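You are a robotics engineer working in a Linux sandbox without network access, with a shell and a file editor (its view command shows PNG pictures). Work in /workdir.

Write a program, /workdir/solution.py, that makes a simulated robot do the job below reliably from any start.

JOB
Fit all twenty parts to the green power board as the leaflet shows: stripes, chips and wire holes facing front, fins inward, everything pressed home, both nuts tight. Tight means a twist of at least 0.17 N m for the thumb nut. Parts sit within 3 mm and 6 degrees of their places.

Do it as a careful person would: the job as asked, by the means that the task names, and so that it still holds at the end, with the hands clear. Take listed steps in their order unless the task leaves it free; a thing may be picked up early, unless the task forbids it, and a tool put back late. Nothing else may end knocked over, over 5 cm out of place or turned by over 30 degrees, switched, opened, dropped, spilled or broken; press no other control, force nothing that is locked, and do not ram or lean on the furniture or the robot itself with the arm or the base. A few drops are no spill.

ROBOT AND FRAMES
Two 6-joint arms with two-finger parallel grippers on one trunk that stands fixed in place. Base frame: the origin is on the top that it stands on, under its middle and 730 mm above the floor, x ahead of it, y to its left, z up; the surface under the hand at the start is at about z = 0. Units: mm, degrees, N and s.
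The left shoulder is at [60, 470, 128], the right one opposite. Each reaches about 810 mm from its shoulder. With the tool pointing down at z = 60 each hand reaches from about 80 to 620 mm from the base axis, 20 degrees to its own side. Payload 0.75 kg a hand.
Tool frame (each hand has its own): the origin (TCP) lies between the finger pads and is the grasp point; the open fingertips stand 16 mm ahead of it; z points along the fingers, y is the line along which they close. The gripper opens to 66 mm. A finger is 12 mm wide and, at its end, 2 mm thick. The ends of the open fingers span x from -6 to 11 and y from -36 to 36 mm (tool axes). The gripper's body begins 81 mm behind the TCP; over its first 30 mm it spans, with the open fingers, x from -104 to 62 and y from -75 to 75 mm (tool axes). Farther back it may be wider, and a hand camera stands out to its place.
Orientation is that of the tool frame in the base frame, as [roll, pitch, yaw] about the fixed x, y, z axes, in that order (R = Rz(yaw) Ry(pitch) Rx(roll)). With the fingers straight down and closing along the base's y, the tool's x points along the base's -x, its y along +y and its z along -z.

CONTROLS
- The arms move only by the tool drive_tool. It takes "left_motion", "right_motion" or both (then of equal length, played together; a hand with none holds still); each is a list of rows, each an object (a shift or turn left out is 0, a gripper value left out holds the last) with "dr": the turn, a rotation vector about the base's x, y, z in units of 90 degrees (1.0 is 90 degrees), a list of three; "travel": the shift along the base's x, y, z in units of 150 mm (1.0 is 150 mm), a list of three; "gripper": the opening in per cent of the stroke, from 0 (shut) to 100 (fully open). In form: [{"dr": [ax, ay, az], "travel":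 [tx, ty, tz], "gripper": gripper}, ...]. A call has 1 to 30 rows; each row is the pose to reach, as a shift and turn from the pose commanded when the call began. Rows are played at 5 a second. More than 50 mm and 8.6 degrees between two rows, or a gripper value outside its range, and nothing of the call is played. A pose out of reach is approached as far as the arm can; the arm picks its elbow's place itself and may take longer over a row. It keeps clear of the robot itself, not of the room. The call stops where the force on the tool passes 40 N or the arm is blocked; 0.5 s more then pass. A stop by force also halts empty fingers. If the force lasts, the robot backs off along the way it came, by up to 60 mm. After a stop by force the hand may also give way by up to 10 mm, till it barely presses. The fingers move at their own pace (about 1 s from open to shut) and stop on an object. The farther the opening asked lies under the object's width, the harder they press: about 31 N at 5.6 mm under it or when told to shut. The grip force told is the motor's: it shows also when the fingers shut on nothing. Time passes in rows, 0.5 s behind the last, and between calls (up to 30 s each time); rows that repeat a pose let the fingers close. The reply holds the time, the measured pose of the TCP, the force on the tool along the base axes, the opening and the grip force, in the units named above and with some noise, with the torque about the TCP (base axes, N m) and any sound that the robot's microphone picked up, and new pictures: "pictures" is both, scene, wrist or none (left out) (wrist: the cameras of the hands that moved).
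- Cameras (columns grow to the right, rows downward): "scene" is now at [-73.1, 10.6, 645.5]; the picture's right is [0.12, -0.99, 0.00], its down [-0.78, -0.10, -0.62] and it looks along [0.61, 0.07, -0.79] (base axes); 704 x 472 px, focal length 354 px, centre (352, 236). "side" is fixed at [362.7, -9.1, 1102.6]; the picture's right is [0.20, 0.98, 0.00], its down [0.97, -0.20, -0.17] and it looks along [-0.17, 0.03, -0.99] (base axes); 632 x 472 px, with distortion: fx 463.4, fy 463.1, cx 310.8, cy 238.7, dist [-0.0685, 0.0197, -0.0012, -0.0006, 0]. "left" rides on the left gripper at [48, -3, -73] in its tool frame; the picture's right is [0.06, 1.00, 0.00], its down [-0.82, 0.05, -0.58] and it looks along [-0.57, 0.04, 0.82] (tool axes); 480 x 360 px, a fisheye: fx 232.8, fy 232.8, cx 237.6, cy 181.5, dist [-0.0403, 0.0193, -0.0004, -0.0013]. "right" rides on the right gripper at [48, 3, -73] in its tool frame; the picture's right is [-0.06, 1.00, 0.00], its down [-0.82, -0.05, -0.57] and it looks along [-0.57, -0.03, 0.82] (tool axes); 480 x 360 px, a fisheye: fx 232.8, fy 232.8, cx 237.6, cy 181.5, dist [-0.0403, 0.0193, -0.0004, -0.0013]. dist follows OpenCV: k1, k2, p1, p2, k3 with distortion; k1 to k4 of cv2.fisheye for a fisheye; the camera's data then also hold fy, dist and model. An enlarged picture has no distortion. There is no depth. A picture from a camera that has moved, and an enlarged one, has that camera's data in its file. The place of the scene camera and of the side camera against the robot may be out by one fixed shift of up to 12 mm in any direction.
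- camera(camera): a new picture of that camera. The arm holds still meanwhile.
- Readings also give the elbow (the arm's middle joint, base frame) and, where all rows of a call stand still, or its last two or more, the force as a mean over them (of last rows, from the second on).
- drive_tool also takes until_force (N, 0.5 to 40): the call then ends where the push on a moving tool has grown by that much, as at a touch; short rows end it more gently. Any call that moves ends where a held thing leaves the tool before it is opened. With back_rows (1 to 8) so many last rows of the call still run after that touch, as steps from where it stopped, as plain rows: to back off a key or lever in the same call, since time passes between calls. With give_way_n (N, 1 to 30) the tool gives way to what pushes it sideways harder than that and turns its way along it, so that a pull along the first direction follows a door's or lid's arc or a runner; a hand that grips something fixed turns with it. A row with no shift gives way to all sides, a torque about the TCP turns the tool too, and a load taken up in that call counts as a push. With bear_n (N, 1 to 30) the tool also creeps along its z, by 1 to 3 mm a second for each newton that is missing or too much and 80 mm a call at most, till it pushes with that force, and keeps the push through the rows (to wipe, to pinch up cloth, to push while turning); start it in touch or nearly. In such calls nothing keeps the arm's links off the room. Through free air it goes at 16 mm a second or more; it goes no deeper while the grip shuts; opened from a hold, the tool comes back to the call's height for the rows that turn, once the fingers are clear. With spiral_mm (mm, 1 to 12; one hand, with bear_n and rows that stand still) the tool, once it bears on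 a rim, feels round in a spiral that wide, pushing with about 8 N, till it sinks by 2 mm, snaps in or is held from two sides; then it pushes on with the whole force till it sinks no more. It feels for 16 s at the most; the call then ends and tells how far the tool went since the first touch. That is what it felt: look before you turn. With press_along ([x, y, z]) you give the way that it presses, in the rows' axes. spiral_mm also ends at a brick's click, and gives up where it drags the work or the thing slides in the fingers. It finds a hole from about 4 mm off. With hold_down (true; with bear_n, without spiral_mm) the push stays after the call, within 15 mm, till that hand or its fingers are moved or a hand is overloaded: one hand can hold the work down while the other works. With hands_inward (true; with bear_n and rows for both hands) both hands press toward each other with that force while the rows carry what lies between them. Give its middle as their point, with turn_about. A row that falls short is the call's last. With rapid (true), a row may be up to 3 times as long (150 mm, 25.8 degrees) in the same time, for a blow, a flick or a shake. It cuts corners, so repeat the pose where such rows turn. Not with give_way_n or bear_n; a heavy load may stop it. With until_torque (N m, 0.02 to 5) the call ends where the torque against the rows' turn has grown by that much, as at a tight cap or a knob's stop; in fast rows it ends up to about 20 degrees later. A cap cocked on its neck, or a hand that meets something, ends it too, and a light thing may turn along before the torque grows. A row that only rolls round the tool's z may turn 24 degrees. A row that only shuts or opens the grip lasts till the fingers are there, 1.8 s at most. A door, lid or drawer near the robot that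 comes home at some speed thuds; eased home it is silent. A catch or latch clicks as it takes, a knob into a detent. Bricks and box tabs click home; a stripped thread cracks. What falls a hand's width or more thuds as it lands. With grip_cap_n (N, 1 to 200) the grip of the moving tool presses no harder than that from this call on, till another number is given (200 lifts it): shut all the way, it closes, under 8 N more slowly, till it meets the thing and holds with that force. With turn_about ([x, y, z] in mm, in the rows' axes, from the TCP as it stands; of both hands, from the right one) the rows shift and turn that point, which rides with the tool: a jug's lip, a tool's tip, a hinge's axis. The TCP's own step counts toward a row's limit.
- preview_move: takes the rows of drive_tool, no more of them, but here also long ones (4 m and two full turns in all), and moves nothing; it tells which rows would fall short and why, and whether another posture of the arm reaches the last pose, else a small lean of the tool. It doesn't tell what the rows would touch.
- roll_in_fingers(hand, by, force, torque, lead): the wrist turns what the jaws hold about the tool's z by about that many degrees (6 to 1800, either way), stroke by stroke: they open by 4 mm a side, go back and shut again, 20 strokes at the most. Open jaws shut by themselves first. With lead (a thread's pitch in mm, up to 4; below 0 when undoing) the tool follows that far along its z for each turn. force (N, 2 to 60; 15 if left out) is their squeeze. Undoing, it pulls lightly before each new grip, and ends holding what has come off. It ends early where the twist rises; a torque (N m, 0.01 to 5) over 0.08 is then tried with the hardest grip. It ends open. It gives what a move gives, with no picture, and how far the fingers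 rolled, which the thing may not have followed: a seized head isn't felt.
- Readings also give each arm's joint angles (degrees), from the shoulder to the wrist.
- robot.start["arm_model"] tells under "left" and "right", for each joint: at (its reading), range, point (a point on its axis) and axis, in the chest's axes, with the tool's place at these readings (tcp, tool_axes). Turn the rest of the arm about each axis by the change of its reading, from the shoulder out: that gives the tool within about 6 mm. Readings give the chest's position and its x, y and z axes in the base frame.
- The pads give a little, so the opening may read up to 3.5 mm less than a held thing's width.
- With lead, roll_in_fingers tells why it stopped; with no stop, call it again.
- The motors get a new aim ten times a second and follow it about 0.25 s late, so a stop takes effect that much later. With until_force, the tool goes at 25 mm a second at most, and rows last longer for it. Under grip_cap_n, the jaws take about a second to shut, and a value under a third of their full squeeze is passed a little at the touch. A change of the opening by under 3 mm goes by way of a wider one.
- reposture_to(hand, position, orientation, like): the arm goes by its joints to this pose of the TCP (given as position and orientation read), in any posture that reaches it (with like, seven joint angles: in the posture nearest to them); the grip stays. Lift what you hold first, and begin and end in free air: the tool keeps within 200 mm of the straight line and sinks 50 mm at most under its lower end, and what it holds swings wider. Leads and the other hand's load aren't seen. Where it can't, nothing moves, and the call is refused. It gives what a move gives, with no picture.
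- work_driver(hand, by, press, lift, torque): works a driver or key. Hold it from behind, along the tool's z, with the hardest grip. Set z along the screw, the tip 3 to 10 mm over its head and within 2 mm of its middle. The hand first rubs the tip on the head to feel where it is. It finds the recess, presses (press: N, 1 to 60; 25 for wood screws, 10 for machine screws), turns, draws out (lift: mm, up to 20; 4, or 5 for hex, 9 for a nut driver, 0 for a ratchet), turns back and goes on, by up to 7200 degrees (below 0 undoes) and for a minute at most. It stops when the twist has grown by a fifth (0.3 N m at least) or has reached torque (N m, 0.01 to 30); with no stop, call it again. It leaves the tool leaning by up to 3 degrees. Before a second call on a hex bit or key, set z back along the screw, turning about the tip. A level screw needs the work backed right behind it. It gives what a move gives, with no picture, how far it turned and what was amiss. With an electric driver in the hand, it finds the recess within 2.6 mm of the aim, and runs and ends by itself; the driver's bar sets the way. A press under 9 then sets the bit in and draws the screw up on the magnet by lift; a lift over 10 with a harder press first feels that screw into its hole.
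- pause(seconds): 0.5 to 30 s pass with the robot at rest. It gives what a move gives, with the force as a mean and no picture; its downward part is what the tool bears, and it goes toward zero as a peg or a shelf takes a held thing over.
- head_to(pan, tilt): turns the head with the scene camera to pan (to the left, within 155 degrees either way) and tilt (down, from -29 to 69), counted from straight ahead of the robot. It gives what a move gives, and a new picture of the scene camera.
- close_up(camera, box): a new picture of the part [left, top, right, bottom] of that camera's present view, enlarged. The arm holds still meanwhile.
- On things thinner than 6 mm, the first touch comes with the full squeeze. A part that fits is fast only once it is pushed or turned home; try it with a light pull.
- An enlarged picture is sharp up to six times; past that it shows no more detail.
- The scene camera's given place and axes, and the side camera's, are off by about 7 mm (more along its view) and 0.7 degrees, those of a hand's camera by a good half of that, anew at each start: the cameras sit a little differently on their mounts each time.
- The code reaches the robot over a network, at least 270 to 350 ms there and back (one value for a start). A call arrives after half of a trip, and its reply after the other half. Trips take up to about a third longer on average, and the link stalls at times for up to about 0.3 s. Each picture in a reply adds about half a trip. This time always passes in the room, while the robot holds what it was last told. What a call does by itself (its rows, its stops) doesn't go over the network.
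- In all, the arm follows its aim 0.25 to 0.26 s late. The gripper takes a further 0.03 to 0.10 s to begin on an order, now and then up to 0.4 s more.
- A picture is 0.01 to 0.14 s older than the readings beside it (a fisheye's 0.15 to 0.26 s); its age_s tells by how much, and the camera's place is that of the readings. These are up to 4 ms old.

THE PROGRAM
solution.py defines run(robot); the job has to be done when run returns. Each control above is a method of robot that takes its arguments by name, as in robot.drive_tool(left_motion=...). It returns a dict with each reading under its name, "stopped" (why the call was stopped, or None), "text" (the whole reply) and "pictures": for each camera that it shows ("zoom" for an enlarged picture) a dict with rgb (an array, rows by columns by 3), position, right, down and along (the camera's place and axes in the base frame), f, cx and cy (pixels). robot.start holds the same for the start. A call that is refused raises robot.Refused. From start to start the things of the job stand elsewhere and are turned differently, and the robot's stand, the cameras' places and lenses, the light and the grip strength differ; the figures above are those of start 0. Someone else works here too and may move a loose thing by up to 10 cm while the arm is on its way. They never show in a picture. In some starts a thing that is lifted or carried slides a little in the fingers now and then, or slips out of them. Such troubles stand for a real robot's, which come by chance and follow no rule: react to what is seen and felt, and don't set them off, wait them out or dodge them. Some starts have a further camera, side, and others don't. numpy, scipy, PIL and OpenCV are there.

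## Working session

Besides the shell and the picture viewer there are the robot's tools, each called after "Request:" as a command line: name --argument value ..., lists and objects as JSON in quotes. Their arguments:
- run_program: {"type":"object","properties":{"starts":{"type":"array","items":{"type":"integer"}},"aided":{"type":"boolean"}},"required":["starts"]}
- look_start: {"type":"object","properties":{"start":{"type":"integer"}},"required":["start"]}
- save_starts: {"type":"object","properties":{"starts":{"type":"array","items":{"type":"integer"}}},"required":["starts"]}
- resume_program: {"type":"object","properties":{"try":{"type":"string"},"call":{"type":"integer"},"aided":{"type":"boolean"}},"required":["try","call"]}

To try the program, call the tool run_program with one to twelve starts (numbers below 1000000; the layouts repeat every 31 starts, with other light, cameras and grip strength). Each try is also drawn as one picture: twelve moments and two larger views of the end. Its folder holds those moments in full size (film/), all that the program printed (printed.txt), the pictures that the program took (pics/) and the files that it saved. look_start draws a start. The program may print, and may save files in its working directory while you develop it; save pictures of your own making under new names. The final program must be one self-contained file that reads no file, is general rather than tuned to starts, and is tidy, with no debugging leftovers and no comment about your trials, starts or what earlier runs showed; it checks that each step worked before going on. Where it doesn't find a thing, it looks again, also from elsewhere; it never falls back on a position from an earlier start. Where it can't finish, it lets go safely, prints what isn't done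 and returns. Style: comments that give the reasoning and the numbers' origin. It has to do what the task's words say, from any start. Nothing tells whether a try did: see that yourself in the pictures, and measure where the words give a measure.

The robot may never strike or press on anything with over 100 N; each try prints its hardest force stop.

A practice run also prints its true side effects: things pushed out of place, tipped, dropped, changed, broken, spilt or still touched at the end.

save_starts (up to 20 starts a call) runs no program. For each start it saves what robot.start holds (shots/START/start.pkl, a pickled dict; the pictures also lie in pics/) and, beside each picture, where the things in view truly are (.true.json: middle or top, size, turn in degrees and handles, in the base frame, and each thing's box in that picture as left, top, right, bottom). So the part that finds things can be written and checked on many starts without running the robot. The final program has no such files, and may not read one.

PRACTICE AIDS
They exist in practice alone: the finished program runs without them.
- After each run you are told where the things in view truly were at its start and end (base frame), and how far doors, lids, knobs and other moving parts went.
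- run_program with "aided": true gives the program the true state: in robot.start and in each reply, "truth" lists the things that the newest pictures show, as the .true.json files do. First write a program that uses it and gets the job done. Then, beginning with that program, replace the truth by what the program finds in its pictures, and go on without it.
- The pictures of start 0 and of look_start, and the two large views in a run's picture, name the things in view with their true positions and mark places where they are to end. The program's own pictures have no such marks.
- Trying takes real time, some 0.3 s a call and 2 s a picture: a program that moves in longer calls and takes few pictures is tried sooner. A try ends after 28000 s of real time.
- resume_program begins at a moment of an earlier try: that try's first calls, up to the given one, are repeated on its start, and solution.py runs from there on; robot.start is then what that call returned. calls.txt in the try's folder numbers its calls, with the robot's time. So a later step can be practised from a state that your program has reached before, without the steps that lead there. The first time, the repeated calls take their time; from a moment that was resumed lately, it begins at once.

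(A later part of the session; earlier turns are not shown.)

```bash
cd /workdir; cat src/f_job.py
```

```text
# ------------------------------------------------------------------------------------------------
# The job. All poses are in one world frame: the base frame as the head's camera sees it, levelled
# on the board.
# ------------------------------------------------------------------------------------------------

CLEAR = 108.0              # height at which things cross the table; the highest part ends at 90
ROLL = 150.0               # how far the wrist rolls either way in a stroke; its stops lie at 175
TIGHT = 0.34               # N m: twice the twist asked for, since the reading holds the wrist's friction too


def raised(T, by):
    return pose(z=by) @ T


def corners(shape, T, margin=0.0):
    low, high = shape.points.min(0) - margin, shape.points.max(0) + margin
    return apply(T, list(itertools.product(*zip(low, high))))


class Job:
    def __init__(self, robot):
        self.link = Link(robot)
        self.arms = {side: Arm(self.link, side) for side in ('left', 'right')}
        self.parts = kit()
        self.board, self.board_T = Shape(board()), None
        self.mats = {'left': Shape(mat(125, 122.5)), 'right': Shape(mat(100, 110))}
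        self.mat_T = {}
        self.head = self.eye = None

    def dump(self):  #DBG
        return dict(arms={s: {k: v for k, v in a.__dict__.items() if k not in ('link', 'held')} for s, a in self.arms.items()}, held={s: a.held and ([p.shape for p in self.parts].index(a.held[0]), a.held[1]) for s, a in self.arms.items()}, parts=[(p.T, p.state) for p in self.parts], rest={k: getattr(self, k) for k in ('board_T', 'mat_T', 'head', 'eye')}, n=DBG.n)  #DBG

    # What stands where

    def on_mat(self, side, but=None):
        return [(self.mats[side], self.mat_T[side])] + [
            (p.shape, p.T) for p in self.parts if p.side == side and p.state == 'loose' and p is not but]

    def on_board(self, but=None):
        return [(self.board, self.board_T)] + [
            (p.shape.blank, p.T) for p in self.parts if p.state == 'fitted' and p is not but]

    def head_view(self, points):
        """An enlarged picture of the head's camera that holds the points."""
        p = apply(inv(self.eye), points)
        pixels = self.head['f'] * p[:, :2] / p[:, 2:] + (self.head['cx'], self.head['cy'])
        return View(self.link.close_up('scene', pixels, self.head['size'], self.head['size'] / 6), self.eye)

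    def park(self, arm):
        """Up and outward, where the arm hides neither the board nor a mat from the head."""
        self.rise(arm)
        arm.move(pose(350, 500 if arm.side == 'left' else -500, 280) @ DOWN, opening=40)

    def survey(self):
        for arm in self.arms.values():
            self.park(arm)
            if not arm.measure_mount():
                raise Trouble('fingers not seen')
        picture = self.link.call('head_to', pan=0, tilt=56)['pictures']['scene']
        self.head = {k: picture[k] for k in ('f', 'cx', 'cy')} | {'size': np.array(picture['rgb'].shape[1::-1])}
        self.eye = camera_pose(picture)

        T = self.search([(self.board, np.eye(4))], pose(340, 40, BOARD_HEIGHT), 110, range(-12, 13, 4), [3, 3, 10, 1, 1, 2])
        # The head's camera errs mostly along its view, and the board is level at a known height.
        ray = T[:3, 3] - self.eye[:3, 3]
        self.board_T = pose(*(T[:3, 3] + ray * (BOARD_HEIGHT - T[2, 3]) / ray[2]), yaw_of(T))
        self.eye = self.board_T @ inv(T) @ self.eye
        for side, y in (('left', 385), ('right', -290)):
            packed = [p for p in self.parts if p.side == side]
            things = [(self.mats[side], np.eye(4))] + [(p.shape, p.rest) for p in packed]
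            T = self.search(things, pose(330, y, MAT_HEIGHT), 140, range(-48, 49, 4), [3, 3, 0.5, 0.1, 0.1, 3])
            self.mat_T[side] = pose(*T[:2, 3], MAT_HEIGHT, yaw_of(T))
            for part in packed:
                part.T = self.mat_T[side] @ part.rest
        note('board', unstep(self.board_T), {k: unstep(v) for k, v in self.mat_T.items()})  #DBG

    def search(self, things, about, reach, yaws, doubt):
        """The pose of a group of things that stands within `reach` of the pose `about`."""
        def placed(T):
            return [(shape, T @ own) for shape, own in things]

        view = self.head_view(corners(things[0][0], about, reach) * (1, 1, 0))
        for _, move in find(view, placed(about), about, reach, yaws, 3.0)[:3]:
            T = move @ about
            close = self.head_view(np.vstack([corners(shape, own, 8) for shape, own in placed(T)]))
            fit = Fit([close], placed(T), [], T, doubt)
            dbg_fit('search', fit, close)  #DBG
            if fit.quality > 0.55:
                return fit.move @ T
        raise Trouble('not found')

    # Getting about

    def lowest(self, arm, tool):
        return min(corners(shape, T)[:, 2].min() if k else (T @ TIPS)[2, 3] - 4
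                   for k, (shape, T) in enumerate(arm.carried(tool)))

    def rise(self, arm, height=CLEAR):
        tool = arm.tool()
        short = height - self.lowest(arm, tool)
        if short > 8:
            arm.move(raised(tool, short + 4), pace=25)

    def travel(self, arm, T, opening=None, height=CLEAR):
        """Up, across and down to T."""
        self.rise(arm, height)
        short = height - self.lowest(arm, T)
        if short > 8:
            arm.move(raised(T, short), opening)
            return arm.move(T, pace=25)
        return arm.move(T, opening)

    def first_bearings(self, arm):
        """Looks at the board and at the mat from high enough for any error of the readings."""
        for things, T in ((self.on_board(), self.board_T @ pose(-40, 60 if arm.side == 'left' else -60)),
                          (self.on_mat(arm.side), self.mat_T[arm.side])):
            arm.move(pose(*(T[:3, 3] + (-40, 0, 160))) @ DOWN, opening=FULL_OPENING)
            if not arm.take_bearings(things, T):
                raise Trouble('no bearings')

    # Measuring parts

    def measure_part(self, arm, part, others, T, pivot, doubt, view=None):
        """Fits a part, thought to be at T, in the given picture of the hand's camera or in a close one."""
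        tool = arm.tool()
        view = view or arm.view(apply(inv(tool), corners(part.shape, T, 4)))
        fit = Fit([view], [(part.shape, T)], others + arm.carried(tool)[:1], pivot, doubt)
        dbg_fit('part', fit, view)  #DBG
        return fit

    def measure_hold(self, arm, part, others, doubt):
        tool = arm.tool()
        fit = self.measure_part(arm, part, others, tool @ arm.held[1], tool @ TIPS, doubt)
        arm.held = (part.shape, inv(tool) @ fit.move @ tool @ arm.held[1])
        note('  hold', unstep(inv(TIPS) @ arm.held[1] @ part.planned @ TIPS))  #DBG

    # Choosing a grip

    def grips(self, part):
        """The grips that suit a part both where it stands and at its place, the best first."""
        arm, place, found = self.arms[part.side], self.board_T @ part.place, []
        around = [(part.T, 14, self.on_mat(part.side, part)), (place, 8, self.on_board(part))]
        for rank, (turn, width) in enumerate(part.widths.items()):
            for half, lean in itertools.product((0, 180), (0,) if 'nut' in part.name else (0, 8, 15, 22, 30, -8, -15)):
                grip = part.grip(turn + half, lean)
                joints = [arm.aim(raised(T, h) @ grip) for T in (part.T, place) for h in (0, CLEAR + 8 - T[2, 3])]
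                if any(q is None for q in joints):
                    continue
                room = min(gap(apply(T @ grip, hand_skin(round(width + play))), things) for T, play, things in around)
                # A nearly straight elbow makes the hand hard to steer; a lean tips the part when pressing.
                elbow, wrist = min(joints[0][2], joints[2][2]), max(abs(q[5]) for q in joints)
                cost = (1.5 * rank + 0.1 * abs(lean) + 2 * max(0, 5 - room) + 0.25 * max(0, 50 - elbow)
                        + 0.02 * max(0, wrist - 90))
                if room > 0 and wrist < 168:
                    found.append((cost, grip, width, (turn + half, lean, round(room, 1), round(elbow))))
        return sorted(found, key=lambda f: f[0])

    def choose_grip(self, part):
        arm = self.arms[part.side]
        for _, grip, width, tag in self.grips(part):
            if arm.clears_itself(part.T @ grip):
                note('GRIP', part.name, tag)  #DBG
                return grip, width
        raise Trouble('no grip reaches it')

    # Fine moves

    def home_in(self, arm, goal, frame, aside, tries=3):
        """Moves until `frame`, a pose in the tool frame, is within `aside` of `goal` and 2 mm of its height."""
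        for _ in range(tries):
            arm.move(goal @ inv(frame), pace=12)
            miss = unstep(inv(goal) @ arm.tool() @ frame)
            if norm(miss[:2]) < aside and abs(miss[2]) < 2:
                break

    def sight(self, arm, part):
        """Looks at the mat and at the part that is to be picked from it."""
        view = arm.take_bearings(self.on_mat(part.side), pose(*part.T[:3, 3]))
        if not view:
            raise Trouble('no bearings')
        fit = self.measure_part(arm, part, self.on_mat(part.side, part), part.T, part.T, [1.5, 1.5, 0.3, 0.2, 0.2, 2], view)
        return fit

    def pick(self, part):
        arm = self.arms[part.side]
        grip, width = self.choose_grip(part)
        part.planned = grip  #DBG
        over = part.top - part.height
        self.travel(arm, raised(part.T @ grip, over + 24), min(width + 14, FULL_OPENING))
        fit = self.sight(arm, part)
        if fit.quality < 0.45:
            raise Trouble('not where it stood')
        part.T = fit.move @ part.T
        goal = pose(*(part.T @ grip @ TIPS)[:3, 3])
        frame = inv(part.T @ grip) @ goal
        self.home_in(arm, raised(goal, min(over + 4, 9)), frame, 3)
        self.sight(arm, part)
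        self.home_in(arm, goal, frame, 1.3)
        arm.grip(0)
        off = unstep(inv(part.T @ grip @ TIPS) @ arm.tool() @ TIPS) * (1, 0, 1, 0, 1, 0)
        arm.held, part.state = (part.shape, inv(grip @ TIPS @ step(off) @ inv(TIPS))), 'held'
        note('  shut', off, 'width', width, arm.get('opening'))  #DBG
        arm.move(raised(arm.tool(), 25), pace=8, free=False)
        self.check_hold(arm)

    def check_hold(self, arm):
        if arm.get('opening') < 0.3:
            raise Trouble('lost from the fingers')

    def sight_place(self, arm, part, doubt):
        self.check_hold(arm)
        if not arm.take_bearings(self.on_board(), pose(*(self.board_T @ part.place)[:2, 3], BOARD_HEIGHT)):
            raise Trouble('no bearings')
        self.measure_hold(arm, part, self.on_board(), doubt)

    def bring(self, part):
        arm, place = self.arms[part.side], self.board_T @ part.place
        self.travel(arm, raised(place, part.travel + 24) @ inv(arm.held[1]))
        self.sight_place(arm, part, [1.5, 0.8, 3, 1.5, 3, 1.5])

    def miss(self, arm, part):
        return unstep(inv(self.board_T @ part.place) @ arm.tool() @ arm.held[1])

    def sink(self, arm, part):
        """Lowers the part step by step till it is home or stands on something. Gives its height then."""
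        height = self.miss(arm, part)[2]
        while True:
            goal = max(height - 7, part.stop - 1)
            arm.move(raised(self.board_T @ part.place, goal) @ inv(arm.held[1]), pace=5, free=False)
            before, height = height, self.miss(arm, part)[2]
            note('    sink', self.miss(arm, part), arm.get('force'))  #DBG
            if height < part.stop + 1 or before - height < 2 or height - goal > 4:
                return height

    def insert(self, part):
        arm, place = self.arms[part.side], self.board_T @ part.place
        for spiral in (3, 4, 5):
            self.home_in(arm, raised(place, part.travel + 8), arm.held[1], 2)
            self.sight_place(arm, part, [0.7, 0.5, 1.5, 1, 1.5, 1])
            self.home_in(arm, raised(place, part.travel + 4), arm.held[1], 0.8, 4)
            arm.heard = ''
            if self.sink(arm, part) > part.travel - 2.5:
                arm.drive([arm.command] * 3, bear_n=part.push, spiral_mm=spiral, press_along=[0, 0, -1])
                note('    SPIRAL', self.miss(arm, part))  #DBG
            if self.miss(arm, part)[2] < part.travel - 2:
                self.sink(arm, part)
                for force in (part.push, 1.5 * part.push, 2 * part.push):
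                    arm.press(force, arm.held[1][:3, 3])
                    note('    pressed', force, self.miss(arm, part), arm.get('mean force'), arm.heard)  #DBG
                    if 'snap' in arm.heard or not part.snaps:
                        break
                arm.press(4, arm.held[1][:3, 3])
                self.measure_hold(arm, part, self.on_board(), [0.7, 0.5, 1.5, 1, 2, 1])
                note('    SEATED', self.miss(arm, part), arm.heard)  #DBG
                if self.miss(arm, part)[2] < part.stop + 2:
                    return
            note('    RETRY')  #DBG
            arm.move(raised(arm.tool(), part.travel + 10 - self.miss(arm, part)[2]), pace=6, free=False)
            self.sight_place(arm, part, [1.5, 0.8, 3, 1.5, 3, 1.5])
        raise Trouble('would not go in')

    def stroke(self, arm):
        """Turns the gripped nut as far as the wrist goes. Tells whether it became tight."""
        twist = 0.0
        while arm.joints()[5] > 8 - ROLL and arm.get('opening') > 15:
            if twist < 0.1 and not arm.roll(ROLL + arm.joints()[5], until_torque=0.15)['stopped']:
                break
            # A stop may have other causes, so the twist is read while the nut is turned on slowly.
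            arm.roll(8, pace=3)
            twist, before = arm.get('ft_torque')[2], twist
            note('    twist', twist, arm.joints()[5], arm.get('opening'))  #DBG
            if min(twist, before) > TIGHT:
                return True
        return False

    def screw(self, part):
        """Runs the nut down with strokes of the wrist. The robot's own rolling wanders off so low a nut."""
        arm, place = self.arms[part.side], self.board_T @ part.place
        height, arm.held = part.stop, None
        for _ in range(16):
            tight = self.stroke(arm)
            arm.press(0, opening=34)
            if not tight:
                arm.roll(arm.joints()[5] - ROLL)
            view = arm.take_bearings(self.on_board(), pose(*place[:2, 3], BOARD_HEIGHT))
            T = raised(place, height)
            fit = self.measure_part(arm, part, self.on_board(), T, T, [0.3, 0.3, 1.5, 0.5, 0.5, 0.1], view)
            height += fit.step[2]
            note('    nut at %.2f' % height, tight)  #DBG
            if tight and height < 1.2:
                return
            # The nut has to lie on the wrist's axis, which passes a little beside the fingertips' middle.
            goal = pose(*apply(place, (0, 0, height + 6.5)), yaw_of(arm.tool() @ DOWN))
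            self.home_in(arm, goal, pose(z=TIPS[2, 3]) @ DOWN, 1.2, 4)
            arm.grip(0)
            arm.press(2)
        raise Trouble('would not screw down')

    def let_go(self, part):
        arm = self.arms[part.side]
        if arm.held:
            arm.grip(arm.get('opening') + 9)
        arm.held, part.T, part.state = None, self.board_T @ part.place, 'fitted'
        arm.move(raised(arm.tool(), part.top - part.height + 12), pace=10, free=False)

    def inspect(self, part):
        arm, place = self.arms[part.side], self.board_T @ part.place
        view = arm.take_bearings(self.on_board(), pose(*place[:2, 3], BOARD_HEIGHT))
        fit = self.measure_part(arm, part, self.on_board(part), place, place, [1, 1, 2, 2, 2, 2], view)
        note('RESULT', part.name, 'q%.2f' % fit.quality, fit.step)  #DBG
```

```bash
cd /workdir; cat src/d_arm.py; cat src/e_kit.py; cat exp/full.py; cat src/z_dbg.py; cat build.py
```

```text
# ------------------------------------------------------------------------------------------------
# One arm. Its readings lie up to 25 mm and 7 degrees from the truth, but steadily so: the hand's
# camera measures the difference, and it is kept as an error of the joint angles.
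# ------------------------------------------------------------------------------------------------

JOINTS = [0, 1, 3, 4, 5, 6]                    # the third of the seven readings never moves
DOWN = pose(yaw=180, roll=180)                 # fingers down, closing along y, camera in front
TIPS = pose(2.5, 0, 16)                        # the middle between the fingertips, in the tool frame
FULL_OPENING = 66.0
WIDE = (80, 10, 400, 330)                      # the part of a hand's picture that looks past the fingers
# Friction stops each joint this far short of its aim (the shoulder's share grows with the reach),
# and the arm's weight pulls the joints off their aims by about the second set of angles.
PLAY, PLAY_PER_MM = np.array([0.1, 0.3, 0.4, 0.2, 0.25, 0.2]), np.array([0, 0.0015, 0, 0, 0, 0])
USUAL_SAG = np.array([0, 0.7, 0.55, -0.1, -0.2, 0])
# The joints' springs in N mm per square degree, so that force x (mm per degree) / this is degrees.
STIFFNESS = np.array([13.0, 80.0, 70.0, 10.0, 11.0, 3.2])


class Link:
    """The robot, with its newest readings."""

    def __init__(self, robot):
        self.robot, self.reading = robot, robot.start

    def call(self, name, **arguments):
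        reply = getattr(self.robot, name)(**arguments)
        if 'left_position' in reply:
            self.reading = reply
        dbg_call(name, arguments, reply)  #DBG
        return reply

    def close_up(self, camera, pixels, size, least):
        """An enlarged picture that holds the pixels, at least `least` wide."""
        middle = (pixels.min(0) + pixels.max(0)) / 2
        half = np.minimum(np.maximum(np.ptp(pixels, axis=0), least), size) / 2
        middle = np.clip(middle, half, size - half)
        frame = [int(round(v)) for v in np.r_[middle - half, middle + half]]
        return self.call('close_up', camera=camera, box=frame)['pictures']['zoom']


@functools.lru_cache(maxsize=64)
def fingers(opening):
    return Shape(finger_pair(opening))


@functools.lru_cache(maxsize=64)
def hand_skin(opening):
    wedges, knuckles, shanks = (finger_pair(opening)[k::3] for k in range(3))
    return np.vstack([skin(wedges, 10), skin(knuckles, 1), skin(shanks, 3), skin(gripper_body(), 6)])


def blend(samples, q):
    """A smooth blend of (joint angles, value) samples that passes through the last one."""
    if not samples:
        return np.zeros(6)
    seen, values = (np.array(v) for v in zip(*samples[-60:]))

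    def likeness(a, b, width):
        return np.exp(-0.5 * (((a[:, None] - b) / (width * np.array([1, 1, 1, 1, 1, 2]))) ** 2).sum(2))

    weights = np.linalg.solve(4 + likeness(seen, seen, 45) + 0.1 * np.eye(len(seen)), values)
    here, last = (4 + likeness(np.array([q, seen[-1]]), seen, 45)) @ weights
    return here + (values[-1] - last) * likeness(q[None], seen[-1:], 25)[0, 0]


class Arm:
    def __init__(self, link, side):
        self.link, self.side = link, side
        start = link.reading
        model, chest = start['arm_model'][side], np.array(start['chest position'])
        self.rest, self.limits = np.array(model['at'])[JOINTS], np.array(model['range'])[JOINTS]
        self.points, self.axes = np.array(model['point'])[JOINTS] + chest, np.array(model['axis'])[JOINTS]
        self.axes /= norm(self.axes, axis=1)[:, None]
        self.rest_tool = pose(*(np.array(model['tcp']) + chest))
        self.rest_tool[:3, :3] = Rotation.from_matrix(np.array(model['tool_axes']).T).as_matrix()
        self.lens = {k: v for k, v in start['pictures'][side].items() if k != 'rgb'}
        self.lens_size = np.array(start['pictures'][side]['rgb'].shape[1::-1])
        self.mount = inv(self.read()) @ camera_pose(self.lens)
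        self.fixes = []           # (joint angles as read, their error) of each look
        self.sag, self.sags = USUAL_SAG, []      # as it is now, and (joint angles, sag) at earlier stops
        self.command = pose(*self.get('position') + (0, 0, 3)) @ DOWN    # as far as the rows tell
        self.adrift = False       # whether a stop has left the command unsure
        self.heard = ''           # sounds since this was last emptied
        self.held = None          # (shape, pose in the tool frame) of what the fingers hold

    # Kinematics

    def forward(self, q, jacobian=False):
        T, axes, points = np.eye(4), [], []
        for axis, point, angle in zip(self.axes, self.points, q - self.rest):
            axes.append(T[:3, :3] @ axis)
            points.append(apply(T, point))
            turn = step(np.r_[point, axis * angle])
            turn[:3, 3] -= turn[:3, :3] @ point
            T = T @ turn
        T = T @ self.rest_tool
        if jacobian:
            return T, np.r_[np.radians(np.cross(axes, T[:3, 3] - points)).T, np.transpose(axes)]
        return T

    def solve(self, T, q=None):
        """Joint angles for a pose, from a guess or in the usual posture; None if there are none."""
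        if q is None:
            heading = np.degrees(np.arctan2(*(T[1::-1, 3] - self.points[0, 1::-1])))
            sense = np.sign(self.axes[0, 2])
            q = np.array([sense * heading, 10, 90, 0, 70, sense * wrap(heading - yaw_of(T @ DOWN))])
        for _ in range(40):
            now, jacobian = self.forward(q, True)
            miss = np.r_[T[:3, 3] - now[:3, 3], unstep(T @ inv(now))[3:]]
            if norm(miss) < 1e-3:
                return np.r_[q[:5], wrap(q[5])]
            change = np.linalg.solve(jacobian, miss)
            q = q + change * min(1, 15 / np.abs(change).max())
        return None

    def get(self, name):
        return np.array(self.link.reading[f'{self.side}_{name}'])

    def read(self):
        return pose(*self.get('position'), *self.get('orientation')[::-1])

    def joints(self):
        q = self.get('joint angles')[JOINTS]
        exact = self.solve(self.read(), q)
        return q if exact is None else exact

    def error(self, q):
        return blend(self.fixes, q)

    def tool(self):
        """Where the tool truly is, as far as is known."""
        q = self.joints()
        return self.forward(q + self.error(q))

    def aim(self, T):
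        """The joint readings at which the tool truly has the pose T; None if it's out of reach."""
        true = self.solve(T)
        if true is None:
            return None
        q = true - self.error(true - self.error(true))
        inside = (q > self.limits[:, 0] + 2) & (q < self.limits[:, 1] - 2)
        return q if inside.all() else None

    # Moves

    def rows(self, path):
        return [{'travel': ((T[:3, 3] - self.command[:3, 3]) / 150).tolist(),
                 'dr': (unstep(T @ inv(self.command))[3:] / 90).tolist()} for T in path]

    def drive(self, path, opening=None, **options):
        """Commands a list of poses, five a second."""
        for first in range(0, len(path), 25):
            rows, trail = self.rows(path[first:first + 25]), self.commanded() - self.joints()
            if opening is not None:
                rows[0]['gripper'] = float(np.clip(100 * opening / FULL_OPENING, 0, 100))
            reply = self.link.call('drive_tool', **{self.side + '_motion': rows}, **options)
            self.heard += str(reply.get('heard', ''))
            self.command = path[first + len(rows) - 1]
            # After a stop the command keeps about the lead that it had; after bearing it still presses.
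            if reply['stopped'] or any('out of reach' in key for key in reply):
                self.command, self.adrift = self.forward(self.joints() + trail), True
                break
            if 'bear_n' in options:
                self.command, self.adrift = self.forward(self.pressing(options['bear_n'], TIPS[:3, 3])), True
        return reply

    def regain_command(self):
        """Rows only tell changes. In free air, a move to a pose in full makes the command known again."""
        T = self.forward(self.joints() - self.sag)
        turn = Rotation.from_matrix(T[:3, :3]).as_euler('xyz', degrees=True)
        try:
            self.link.call('reposture_to', hand=self.side, position=T[:3, 3].tolist(), orientation=turn.tolist(),
                           like=self.get('joint angles').tolist())
        except self.link.robot.Refused:
            return
        self.command, self.adrift = T, False

    def commanded(self):
        q = self.solve(self.command, self.joints())
        return self.joints() if q is None else q

    def between(self, q0, q1, share):
        """A pose on the straight way. The hand turns as its joints would, so the wrist can't wind past its stop."""
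        T = self.forward(q0 + share * (q1 - q0))
        T[:3, 3] = (1 - share) * self.forward(q0)[:3, 3] + share * self.forward(q1)[:3, 3]
        return T

    def line(self, q0, q1, pace):
        """Rows from q0 to q1 that start and end gently, at most `pace` mm and 8 degrees apart."""
        marks = [self.between(q0, q1, s) for s in np.linspace(0, 1, 9)]
        angle = 8 * max(norm(unstep(b @ inv(a))[3:]) for a, b in zip(marks, marks[1:]))
        count = int(np.ceil(1.3 * max(norm(marks[-1][:3, 3] - marks[0][:3, 3]) / pace, angle / 8, 0.1)))
        return [self.between(q0, q1, 0.5 * t + 0.5 * t * t * (3 - 2 * t)) for t in np.arange(1, count + 1) / count]

    def needed(self, T):
        q = self.aim(T)
        if q is None:
            raise Trouble('out of reach')
        return q

    def clears_itself(self, T):
        """Whether the hand can come down on T without meeting the arm's own base."""
        outward = np.r_[T[:2, 3] - self.points[0, :2], 0]
        if norm(outward) > 280:
            return True
        # The command may lie some millimetres lower and nearer than the pose that it brings about.
        joints = [self.aim(pose(*(shift - 5 * outward / norm(outward))) @ T) for shift in ((0, 0, 105), (0, 0, 50), (0, 0, -6))]
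        if any(q is None for q in joints):
            return False
        path = self.line(self.commanded(), joints[0], 45)[::4] + [self.forward(q) for q in joints]
        reply = self.link.call('preview_move', **{self.side + '_motion': self.rows(path)})
        return not any('fall short' in key for key in reply)

    def lead(self, q, change):
        """What a command needs beyond the angles q for the joints to go on the way of `change`."""
        reach = norm(self.forward(q)[:2, 3] - self.points[0, :2])
        return np.clip(change / 0.1, -1, 1) * (PLAY + PLAY_PER_MM * reach) - self.sag

    def move(self, T, opening=None, pace=45.0, free=True):
        """Goes straight to the true pose T.

        The first row takes up the joints' play, so that all of them set off together. A short move
        through `free` air shows how far the sag was misjudged.
        """
        if free and self.adrift:
            self.regain_command()
        q0, q1 = self.joints(), self.needed(T)
        early, late = self.solve(self.between(q0, q1, 0.05), q0), self.solve(self.between(q0, q1, 0.95), q1)
        if early is None or late is None:
            raise Trouble('out of reach')
        start = q0 + self.lead(q0, 20 * (early - q0))
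        far = np.abs(q1 - q0)[:3].max() > 15
        if far:
            self.sags.append((q0, self.sag))
            weights = [np.exp(-0.5 * (norm((q - q1)[1:3]) / 15) ** 2) for q, _ in self.sags]
            self.sag = np.average([USUAL_SAG] + [sag for _, sag in self.sags], 0, [0.1] + weights)
        path = self.line(self.commanded(), start, 45) + self.line(start, q1 + self.lead(q1, 20 * (q1 - late)), pace)
        reply = self.drive(path + path[-1:] * int(far), opening)
        if free and not far and not reply['stopped']:
            self.sag = self.sag + 0.5 * np.minimum(np.abs(q1 - q0) / 0.1, 1) * np.clip(self.joints() - q1, -0.6, 0.6)
        note('    moved', unstep(inv(T @ DOWN) @ self.tool() @ DOWN), 'sag', self.sag, 'far' if far else '')  #DBG
        return reply

    def pressing(self, force, point):
        """The command with which the hand bears down with this force, at a point in the tool frame.

        Each joint is bent by just what that force asks of it, so that nothing is pushed sideways.
        """
        q = self.joints()
        tool, jacobian = self.forward(q, True)
        lever = apply(tool, point) - tool[:3, 3]
        sinking = -(jacobian[2] + np.radians(np.cross(jacobian[3:].T, lever)[:, 2]))
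        return q - self.sag + force * sinking / STIFFNESS

    def press(self, force, point=TIPS[:3, 3], opening=None):
        path = self.line(self.commanded(), self.pressing(force, point), 5)
        return self.drive(path + path[-1:] * 2, opening)

    def roll(self, angle, pace=20.0, **options):
        """Turns the last joint alone, clockwise from above for a positive angle."""
        turns = np.linspace(0, angle, int(np.ceil(abs(angle) / pace)) + 1)[1:]
        return self.drive([self.command @ pose(yaw=a) for a in turns], **options)

    def grip(self, opening, **options):
        return self.drive([self.command], opening, **options)

    # Looks

    def view(self, points=None):
        """A picture of the hand's camera: a wide one, or an enlarged one of points in the tool frame."""
        if points is None:
            pixels = np.reshape(WIDE, (2, 2))
        else:
            p = apply(inv(self.mount), points)
            radius = np.hypot(p[:, 0], p[:, 1])[:, None] + 1e-9
            pixels = self.lens['f'] * p[:, :2] / radius * np.arctan2(radius, p[:, 2:]) + (self.lens['cx'], self.lens['cy'])
            pixels = np.clip(np.vstack([pixels - 12, pixels + 12]), WIDE[:2], WIDE[2:])
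        picture = self.link.close_up(self.side, pixels, self.lens_size, 80)
        return View(picture, self.tool() @ self.mount)

    def carried(self, tool):
        """The fingers and what they hold, for the tool at a given pose."""
        things = [(fingers(round(float(self.get('opening')))), tool)]
        return things + ([(self.held[0], tool @ self.held[1])] if self.held else [])

    def measure_mount(self):
        """The camera sits some millimetres off its stated place; the fingertips show by how much."""
        view = self.view(apply(TIPS, [(x, y, z) for x in (-15, 15) for y in (-40, 40) for z in (0, -30)]))
        view.T = self.mount
        tips = Shape(finger_pair(float(self.get('opening'))))
        fit = Fit([view], [(tips, np.eye(4))], [], self.mount, [4, 4, 5, 0.15, 0.15, 0.3])
        dbg_fit('mount', fit, view)  #DBG
        if fit.quality > 0.6:
            self.mount = inv(fit.move) @ self.mount
        return fit.quality > 0.6

    def take_bearings(self, things, pivot):
        """Looks at things whose poses are known and learns where the tool is. Gives the picture."""
        view, q = self.view(), self.joints()
        cover = self.carried(view.T @ inv(self.mount))
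        near = self.fixes and np.abs(q - self.fixes[-1][0]).max() < 15
        doubts = [[1.5, 1.5, 2, 0.7, 0.7, 0.7]] if near else []
        fit, move = None, np.eye(4)
        for doubt in doubts + ([[4, 4, 4, 1.5, 1.5, 1.5]] if self.fixes else []):
            fit = Fit([view], things, cover, pivot, doubt)
            if fit.quality > 0.65:
                break
        if not fit or fit.quality <= 0.65:
            for _, rough in find(view, things, pivot, 45, range(-9, 10, 3), 1.8, cover=cover)[:3]:
                other = Fit([view], [(shape, rough @ T) for shape, T in things], cover, rough @ pivot, [3, 3, 9, 3, 3, 2.5])
                if not fit or other.quality > fit.quality:
                    fit, move = other, rough
                if fit.quality > 0.65:
                    break
        dbg_fit('bearings', fit, view, unstep(inv(pivot) @ fit.move @ move @ pivot))  #DBG
        if fit.quality < 0.5 or fit.count < 60:
            return None
        view.T = inv(fit.move @ move) @ view.T
        true = self.solve(view.T @ inv(self.mount), q)
        if true is None:
            return None
        self.fixes.append((q, wrap(true - q)))
        return view
# ------------------------------------------------------------------------------------------------
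# The twenty parts, in the leaflet's order
# ------------------------------------------------------------------------------------------------

BOARD_HEIGHT, MAT_HEIGHT = 22.0, 14.0          # top faces of the board and of the foam, over the table


class Trouble(Exception):
    """A step didn't work."""


class Part:
    """One part and how it is handled.

    side    the arm that handles it, which is also its mat's side
    rest    its pose on its mat, as the kit is packed
    place   its pose on the board
    widths  its width between the fingers for each turn of the hand about its z that gives a firm
            hold, the best first; at 0 the fingers close along its y
    height  how high on it the fingertips grip
    travel  how far it goes down from the first touch to its place
    push    the force that presses it home
    snaps   whether it is heard to snap in
    stop    how far over its place it comes to rest when pressed: a nut is screwed down the rest
    """

    def __init__(self, name, solids, side, rest, place, widths, height, travel=6.0, push=10.0, snaps=False, stop=0.0):
        self.name, self.shape, self.side, self.rest, self.place = name, Shape(solids), side, rest, place
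        self.widths, self.height, self.travel = widths, height, travel
        self.push, self.snaps, self.stop = push, snaps, stop
        self.top = self.shape.points[:, 2].max()
        self.T, self.state = None, 'loose'

    def grip(self, turn, lean):
        """The tool's pose in the part's frame. Leaning towards its camera, the hand reaches farther."""
        return pose(z=self.height, yaw=turn) @ pose(pitch=-lean) @ DOWN @ inv(TIPS)


def kit():
    round_cap, round_nut = dict.fromkeys((90, 60, 120, 30, 150, 0), 30), dict.fromkeys((135, 90, 0, 45), 23)
    caps = [(-95.3, 0, -11), (-31.4, 180, 31), (32.3, 90, 73), (96.1, 0, 115)]
    return [
        Part('relay', relay(), 'right', pose(-78, -81), pose(28, -109), {0: 30, 90: 20}, 8),
        Part('small transformer', small_transformer(), 'right', pose(-12, -84.5), pose(-12, -16), {0: 27, 90: 24}, 11),
        Part('right film capacitor', film_capacitor(), 'left', pose(-37, 25.5), pose(-22, 42), {0: 32, 90: 15}, 9, push=15),
        Part('left film capacitor', film_capacitor(), 'left', pose(-37, 94.6), pose(-22, 100), {0: 32, 90: 15}, 9, push=15),
        Part('terminal block', terminal_block(), 'right', pose(-78, -4), pose(-80, -118, 10), {0: 24, 90: 14}, 5, 8, 15, True),
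        Part('fuse', fuse(), 'right', pose(-78, 77, 12), pose(-82, -64, 9.2), {90: 9.6}, -4, 7, 15, True),
        Part('ring choke', choke(), 'right', pose(66, -52, yaw=-90), pose(74, -109), {90: 18}, 28),
        Part('large transformer', large_transformer(), 'right', pose(66, 36), pose(62, -36), {90: 41.5}, 23),
        Part('fan', fan(), 'left', pose(93, -71, yaw=-90), pose(50, 125), {0: 15}, 32, 17.5),
        Part('rear heat sink', heat_sink(), 'left', pose(21.2, 65.5), pose(74, 60), {90: 24}, 24),
        Part('front heat sink', heat_sink(), 'left', pose(21.2, -65.5), pose(26, 60, yaw=180), {90: 24}, 24),
        Part('clamp bar', clamp_bar(), 'left', pose(93, 50), pose(50, 60, 42), {90: 40}, 2.5, 20.5, 8),
        Part('right thumb nut', thumb_nut(), 'left', pose(-37, -99), pose(50, 30, 51), round_nut, 6, 11.5, 6, stop=4.5),
        Part('left thumb nut', thumb_nut(), 'left', pose(-37, -39), pose(50, 90, 51), round_nut, 6, 11.5, 6, stop=4.5),
        *[Part(f'striped capacitor {k + 1}', striped_capacitor(), 'left', pose(-98, y, yaw=yaw), pose(-70, to), round_cap, 24, 6.5, 15, True)
          for k, (y, yaw, to) in enumerate(caps)],
        Part('red card', red_card(), 'right', pose(-14, -12.2, yaw=180), pose(-47, -94, 10), {90: 1.7}, 25, 8, 15, True),
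        Part('blue card', blue_card(), 'right', pose(-10.4, 72.2), pose(-14, -100, 10), {90: 1.7}, 25, 8, 15, True),
    ]
def run(robot):
    import traceback
    job = Job(robot)
    job.survey()
    seen, side = set(), None
    for k, part in enumerate(job.parts):
        arm = job.arms[part.side]
        if side and side != part.side:
            job.park(job.arms[side])
        side = part.side
        dbg_state(f'before{k}', job)
        try:
            if side not in seen:
                job.first_bearings(arm); seen.add(side)
            job.pick(part)
            job.bring(part)
            job.insert(part)
            if part.stop:
                job.screw(part)
            job.let_go(part)
            job.inspect(part)
        except Trouble as e:
            note('TROUBLE', part.name, e); print('TROUBLE', DBG.n, part.name, e)
            job.link.call('camera', camera='scene'); job.link.call('camera', camera=side)
            job.rise(arm)
            if arm.get('opening') > 0.3 and arm.get('gripper_force') > 5:
                arm.move(pose(170, 60 if side == 'left' else -60, 130) @ DOWN); arm.move(pose(170, 60 if side == 'left' else -60, 50) @ DOWN); arm.grip(60)
            arm.held, part.state = None, 'lost'
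    job.park(job.arms[side])
    job.link.call('camera', camera='scene')
import pickle as _pk, time as _tm
from PIL import Image as _Im, ImageDraw as _Dr
np.set_printoptions(precision=2, suppress=True, linewidth=200)
class DBG:
    data = []; n = 0; pics = 0; t = 0.0; save = True; log = open('log.txt', 'w')
def note(*a):
    print(DBG.n, '%.0fs' % DBG.t, *a, file=DBG.log, flush=True)
def dbg_call(name, kw, r):
    DBG.n += 1; DBG.t = r.get('time_s', DBG.t)
    if name in ('close_up', 'camera', 'head_to', 'preview_move'): return
    h = kw.get('hand') or ('left' if 'left_motion' in kw else 'right')
    opts = {k: v for k, v in kw.items() if not k.endswith('_motion')}
    note('  ', name[:5], h[0], len(kw.get(h + '_motion', [])), opts or '', r[h + '_position'], 'F', r[h + '_force'], 'o', r[h + '_opening'], r[h + '_gripper_force'], r['stopped'] or '', *[f'{k}={v}' for k, v in r.items() if not k.startswith(('left_', 'right_', 'chest', 'head', 'text', 'time_s', 'stopped', 'pictures')) and 'joints allow' not in k], *([r[h + '_mean force']] if h + '_mean force' in r and 'bear_n' in kw else []))
def dbg_fit(tag, fit, view, extra=''):
    note('  fit', tag, 'q%.2f' % fit.quality, fit.count, fit.step, extra if len(extra) else '', '+-', fit.error)
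    if DBG.save:
        _pk.dump(dict(T=view.T, f=view.f, centre=view.centre, traces=[(t.pixels.astype(np.float32)) for t in getattr(fit, 'traces', [])], borne=getattr(fit, 'borne', None), rgb=cv2.imencode('.jpg', view.raw[..., ::-1], [1, 93])[1]), open(f'f{DBG.n:04d}_{tag}.pkl', 'wb'))
def dbg_state(tag, obj):
    link = obj.link; robot = link.robot; link.robot = None; pics = link.reading.get('pictures'); rd = link.reading
    link.reading = {k: v for k, v in rd.items() if k != 'pictures'}
    try: _pk.dump(obj.dump(), open(f's{DBG.n:04d}_{tag}.state', 'wb'))
    finally: link.robot = robot; link.reading = rd
IDS = {(386, 355): 0, (288, 387): 1, (282, 310): 2, (288, 304): 3, (327, 318): 4, (336, 382): 5, (301, 290): 6, (281, 311): 7, (311, 281): 8, (306, 285): 9, (326, 477): 10, (300, 292): 11}
def start_id(robot):
    p = robot.start['left_position']; k = min(IDS, key=lambda k: abs(k[0] - p[0]) + abs(k[1] - p[1])); return IDS[k]
_armlog = open('arm.txt', 'w')
def dbg_arm(arm, tag=0):
    q = arm.joints(); J = arm.forward(q, True)[1]; w = np.r_[arm.get('force'), arm.get('ft_torque')]
    tau = np.degrees(J[:3].T @ w[:3]) / 1000 + J[3:].T @ w[3:]
    print(DBG.n, int(arm.side == 'left'), tag, *np.r_[arm.commanded(), q, tau, w].round(3), file=_armlog, flush=True)
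"""build.py [main file] [state file]: writes solution.py (dev build keeps #DBG lines)."""
import sys, re, json, pickle, base64, zlib, os
PV=json.load(open('/workdir/dev/params.json'))
def bake(s):
    def f(m):
        v=PV.get(m.group(1),float(m.group(2))); v=round(v,2); return str(int(v)) if v==int(v) else str(v)
    return re.sub(r"P\('([\w.]+)', (-?[\d.]+)\)",f,s)
main=sys.argv[1]
parts=[open(f'/workdir/src/{n}.py').read() for n in ('a_geo','b_see','c_models','d_arm','e_kit','f_job','z_dbg')]
s=bake('\n\n'.join(parts))
if len(sys.argv)>2:
    s+='''

def restore(robot):
    import base64, zlib
    d = _pk.loads(zlib.decompress(base64.b64decode(%r)))
    job = Job.__new__(Job); job.link = Link(robot); job.parts = kit(); job.board = Shape(board())
    job.mats = {'left': Shape(mat(125, 122.5)), 'right': Shape(mat(100, 110))}
    job.__dict__.update(d['rest']); job.arms = {}; DBG.n = d['n']
    for p, st in zip(job.parts, d['parts']): p.T, p.state = st[:2]
    for side, v in d['arms'].items():
        a = job.arms[side] = Arm.__new__(Arm); a.__dict__.update(v); a.link = job.link
        if 'sag' not in v: a.sag, a.sags, a.heard, a.adrift = USUAL_SAG, [], '', False
        h = d['held'][side]; a.held = h and (job.parts[h[0]].shape, h[1])
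        if h: job.parts[h[0]].planned = inv(h[1])
    return job
''' % base64.b64encode(zlib.compress(open(sys.argv[2],'rb').read())).decode()
s+='\n\n'+open(main).read()
open('/workdir/solution.py','w').write(s)
compile(s,'solution.py','exec')
```

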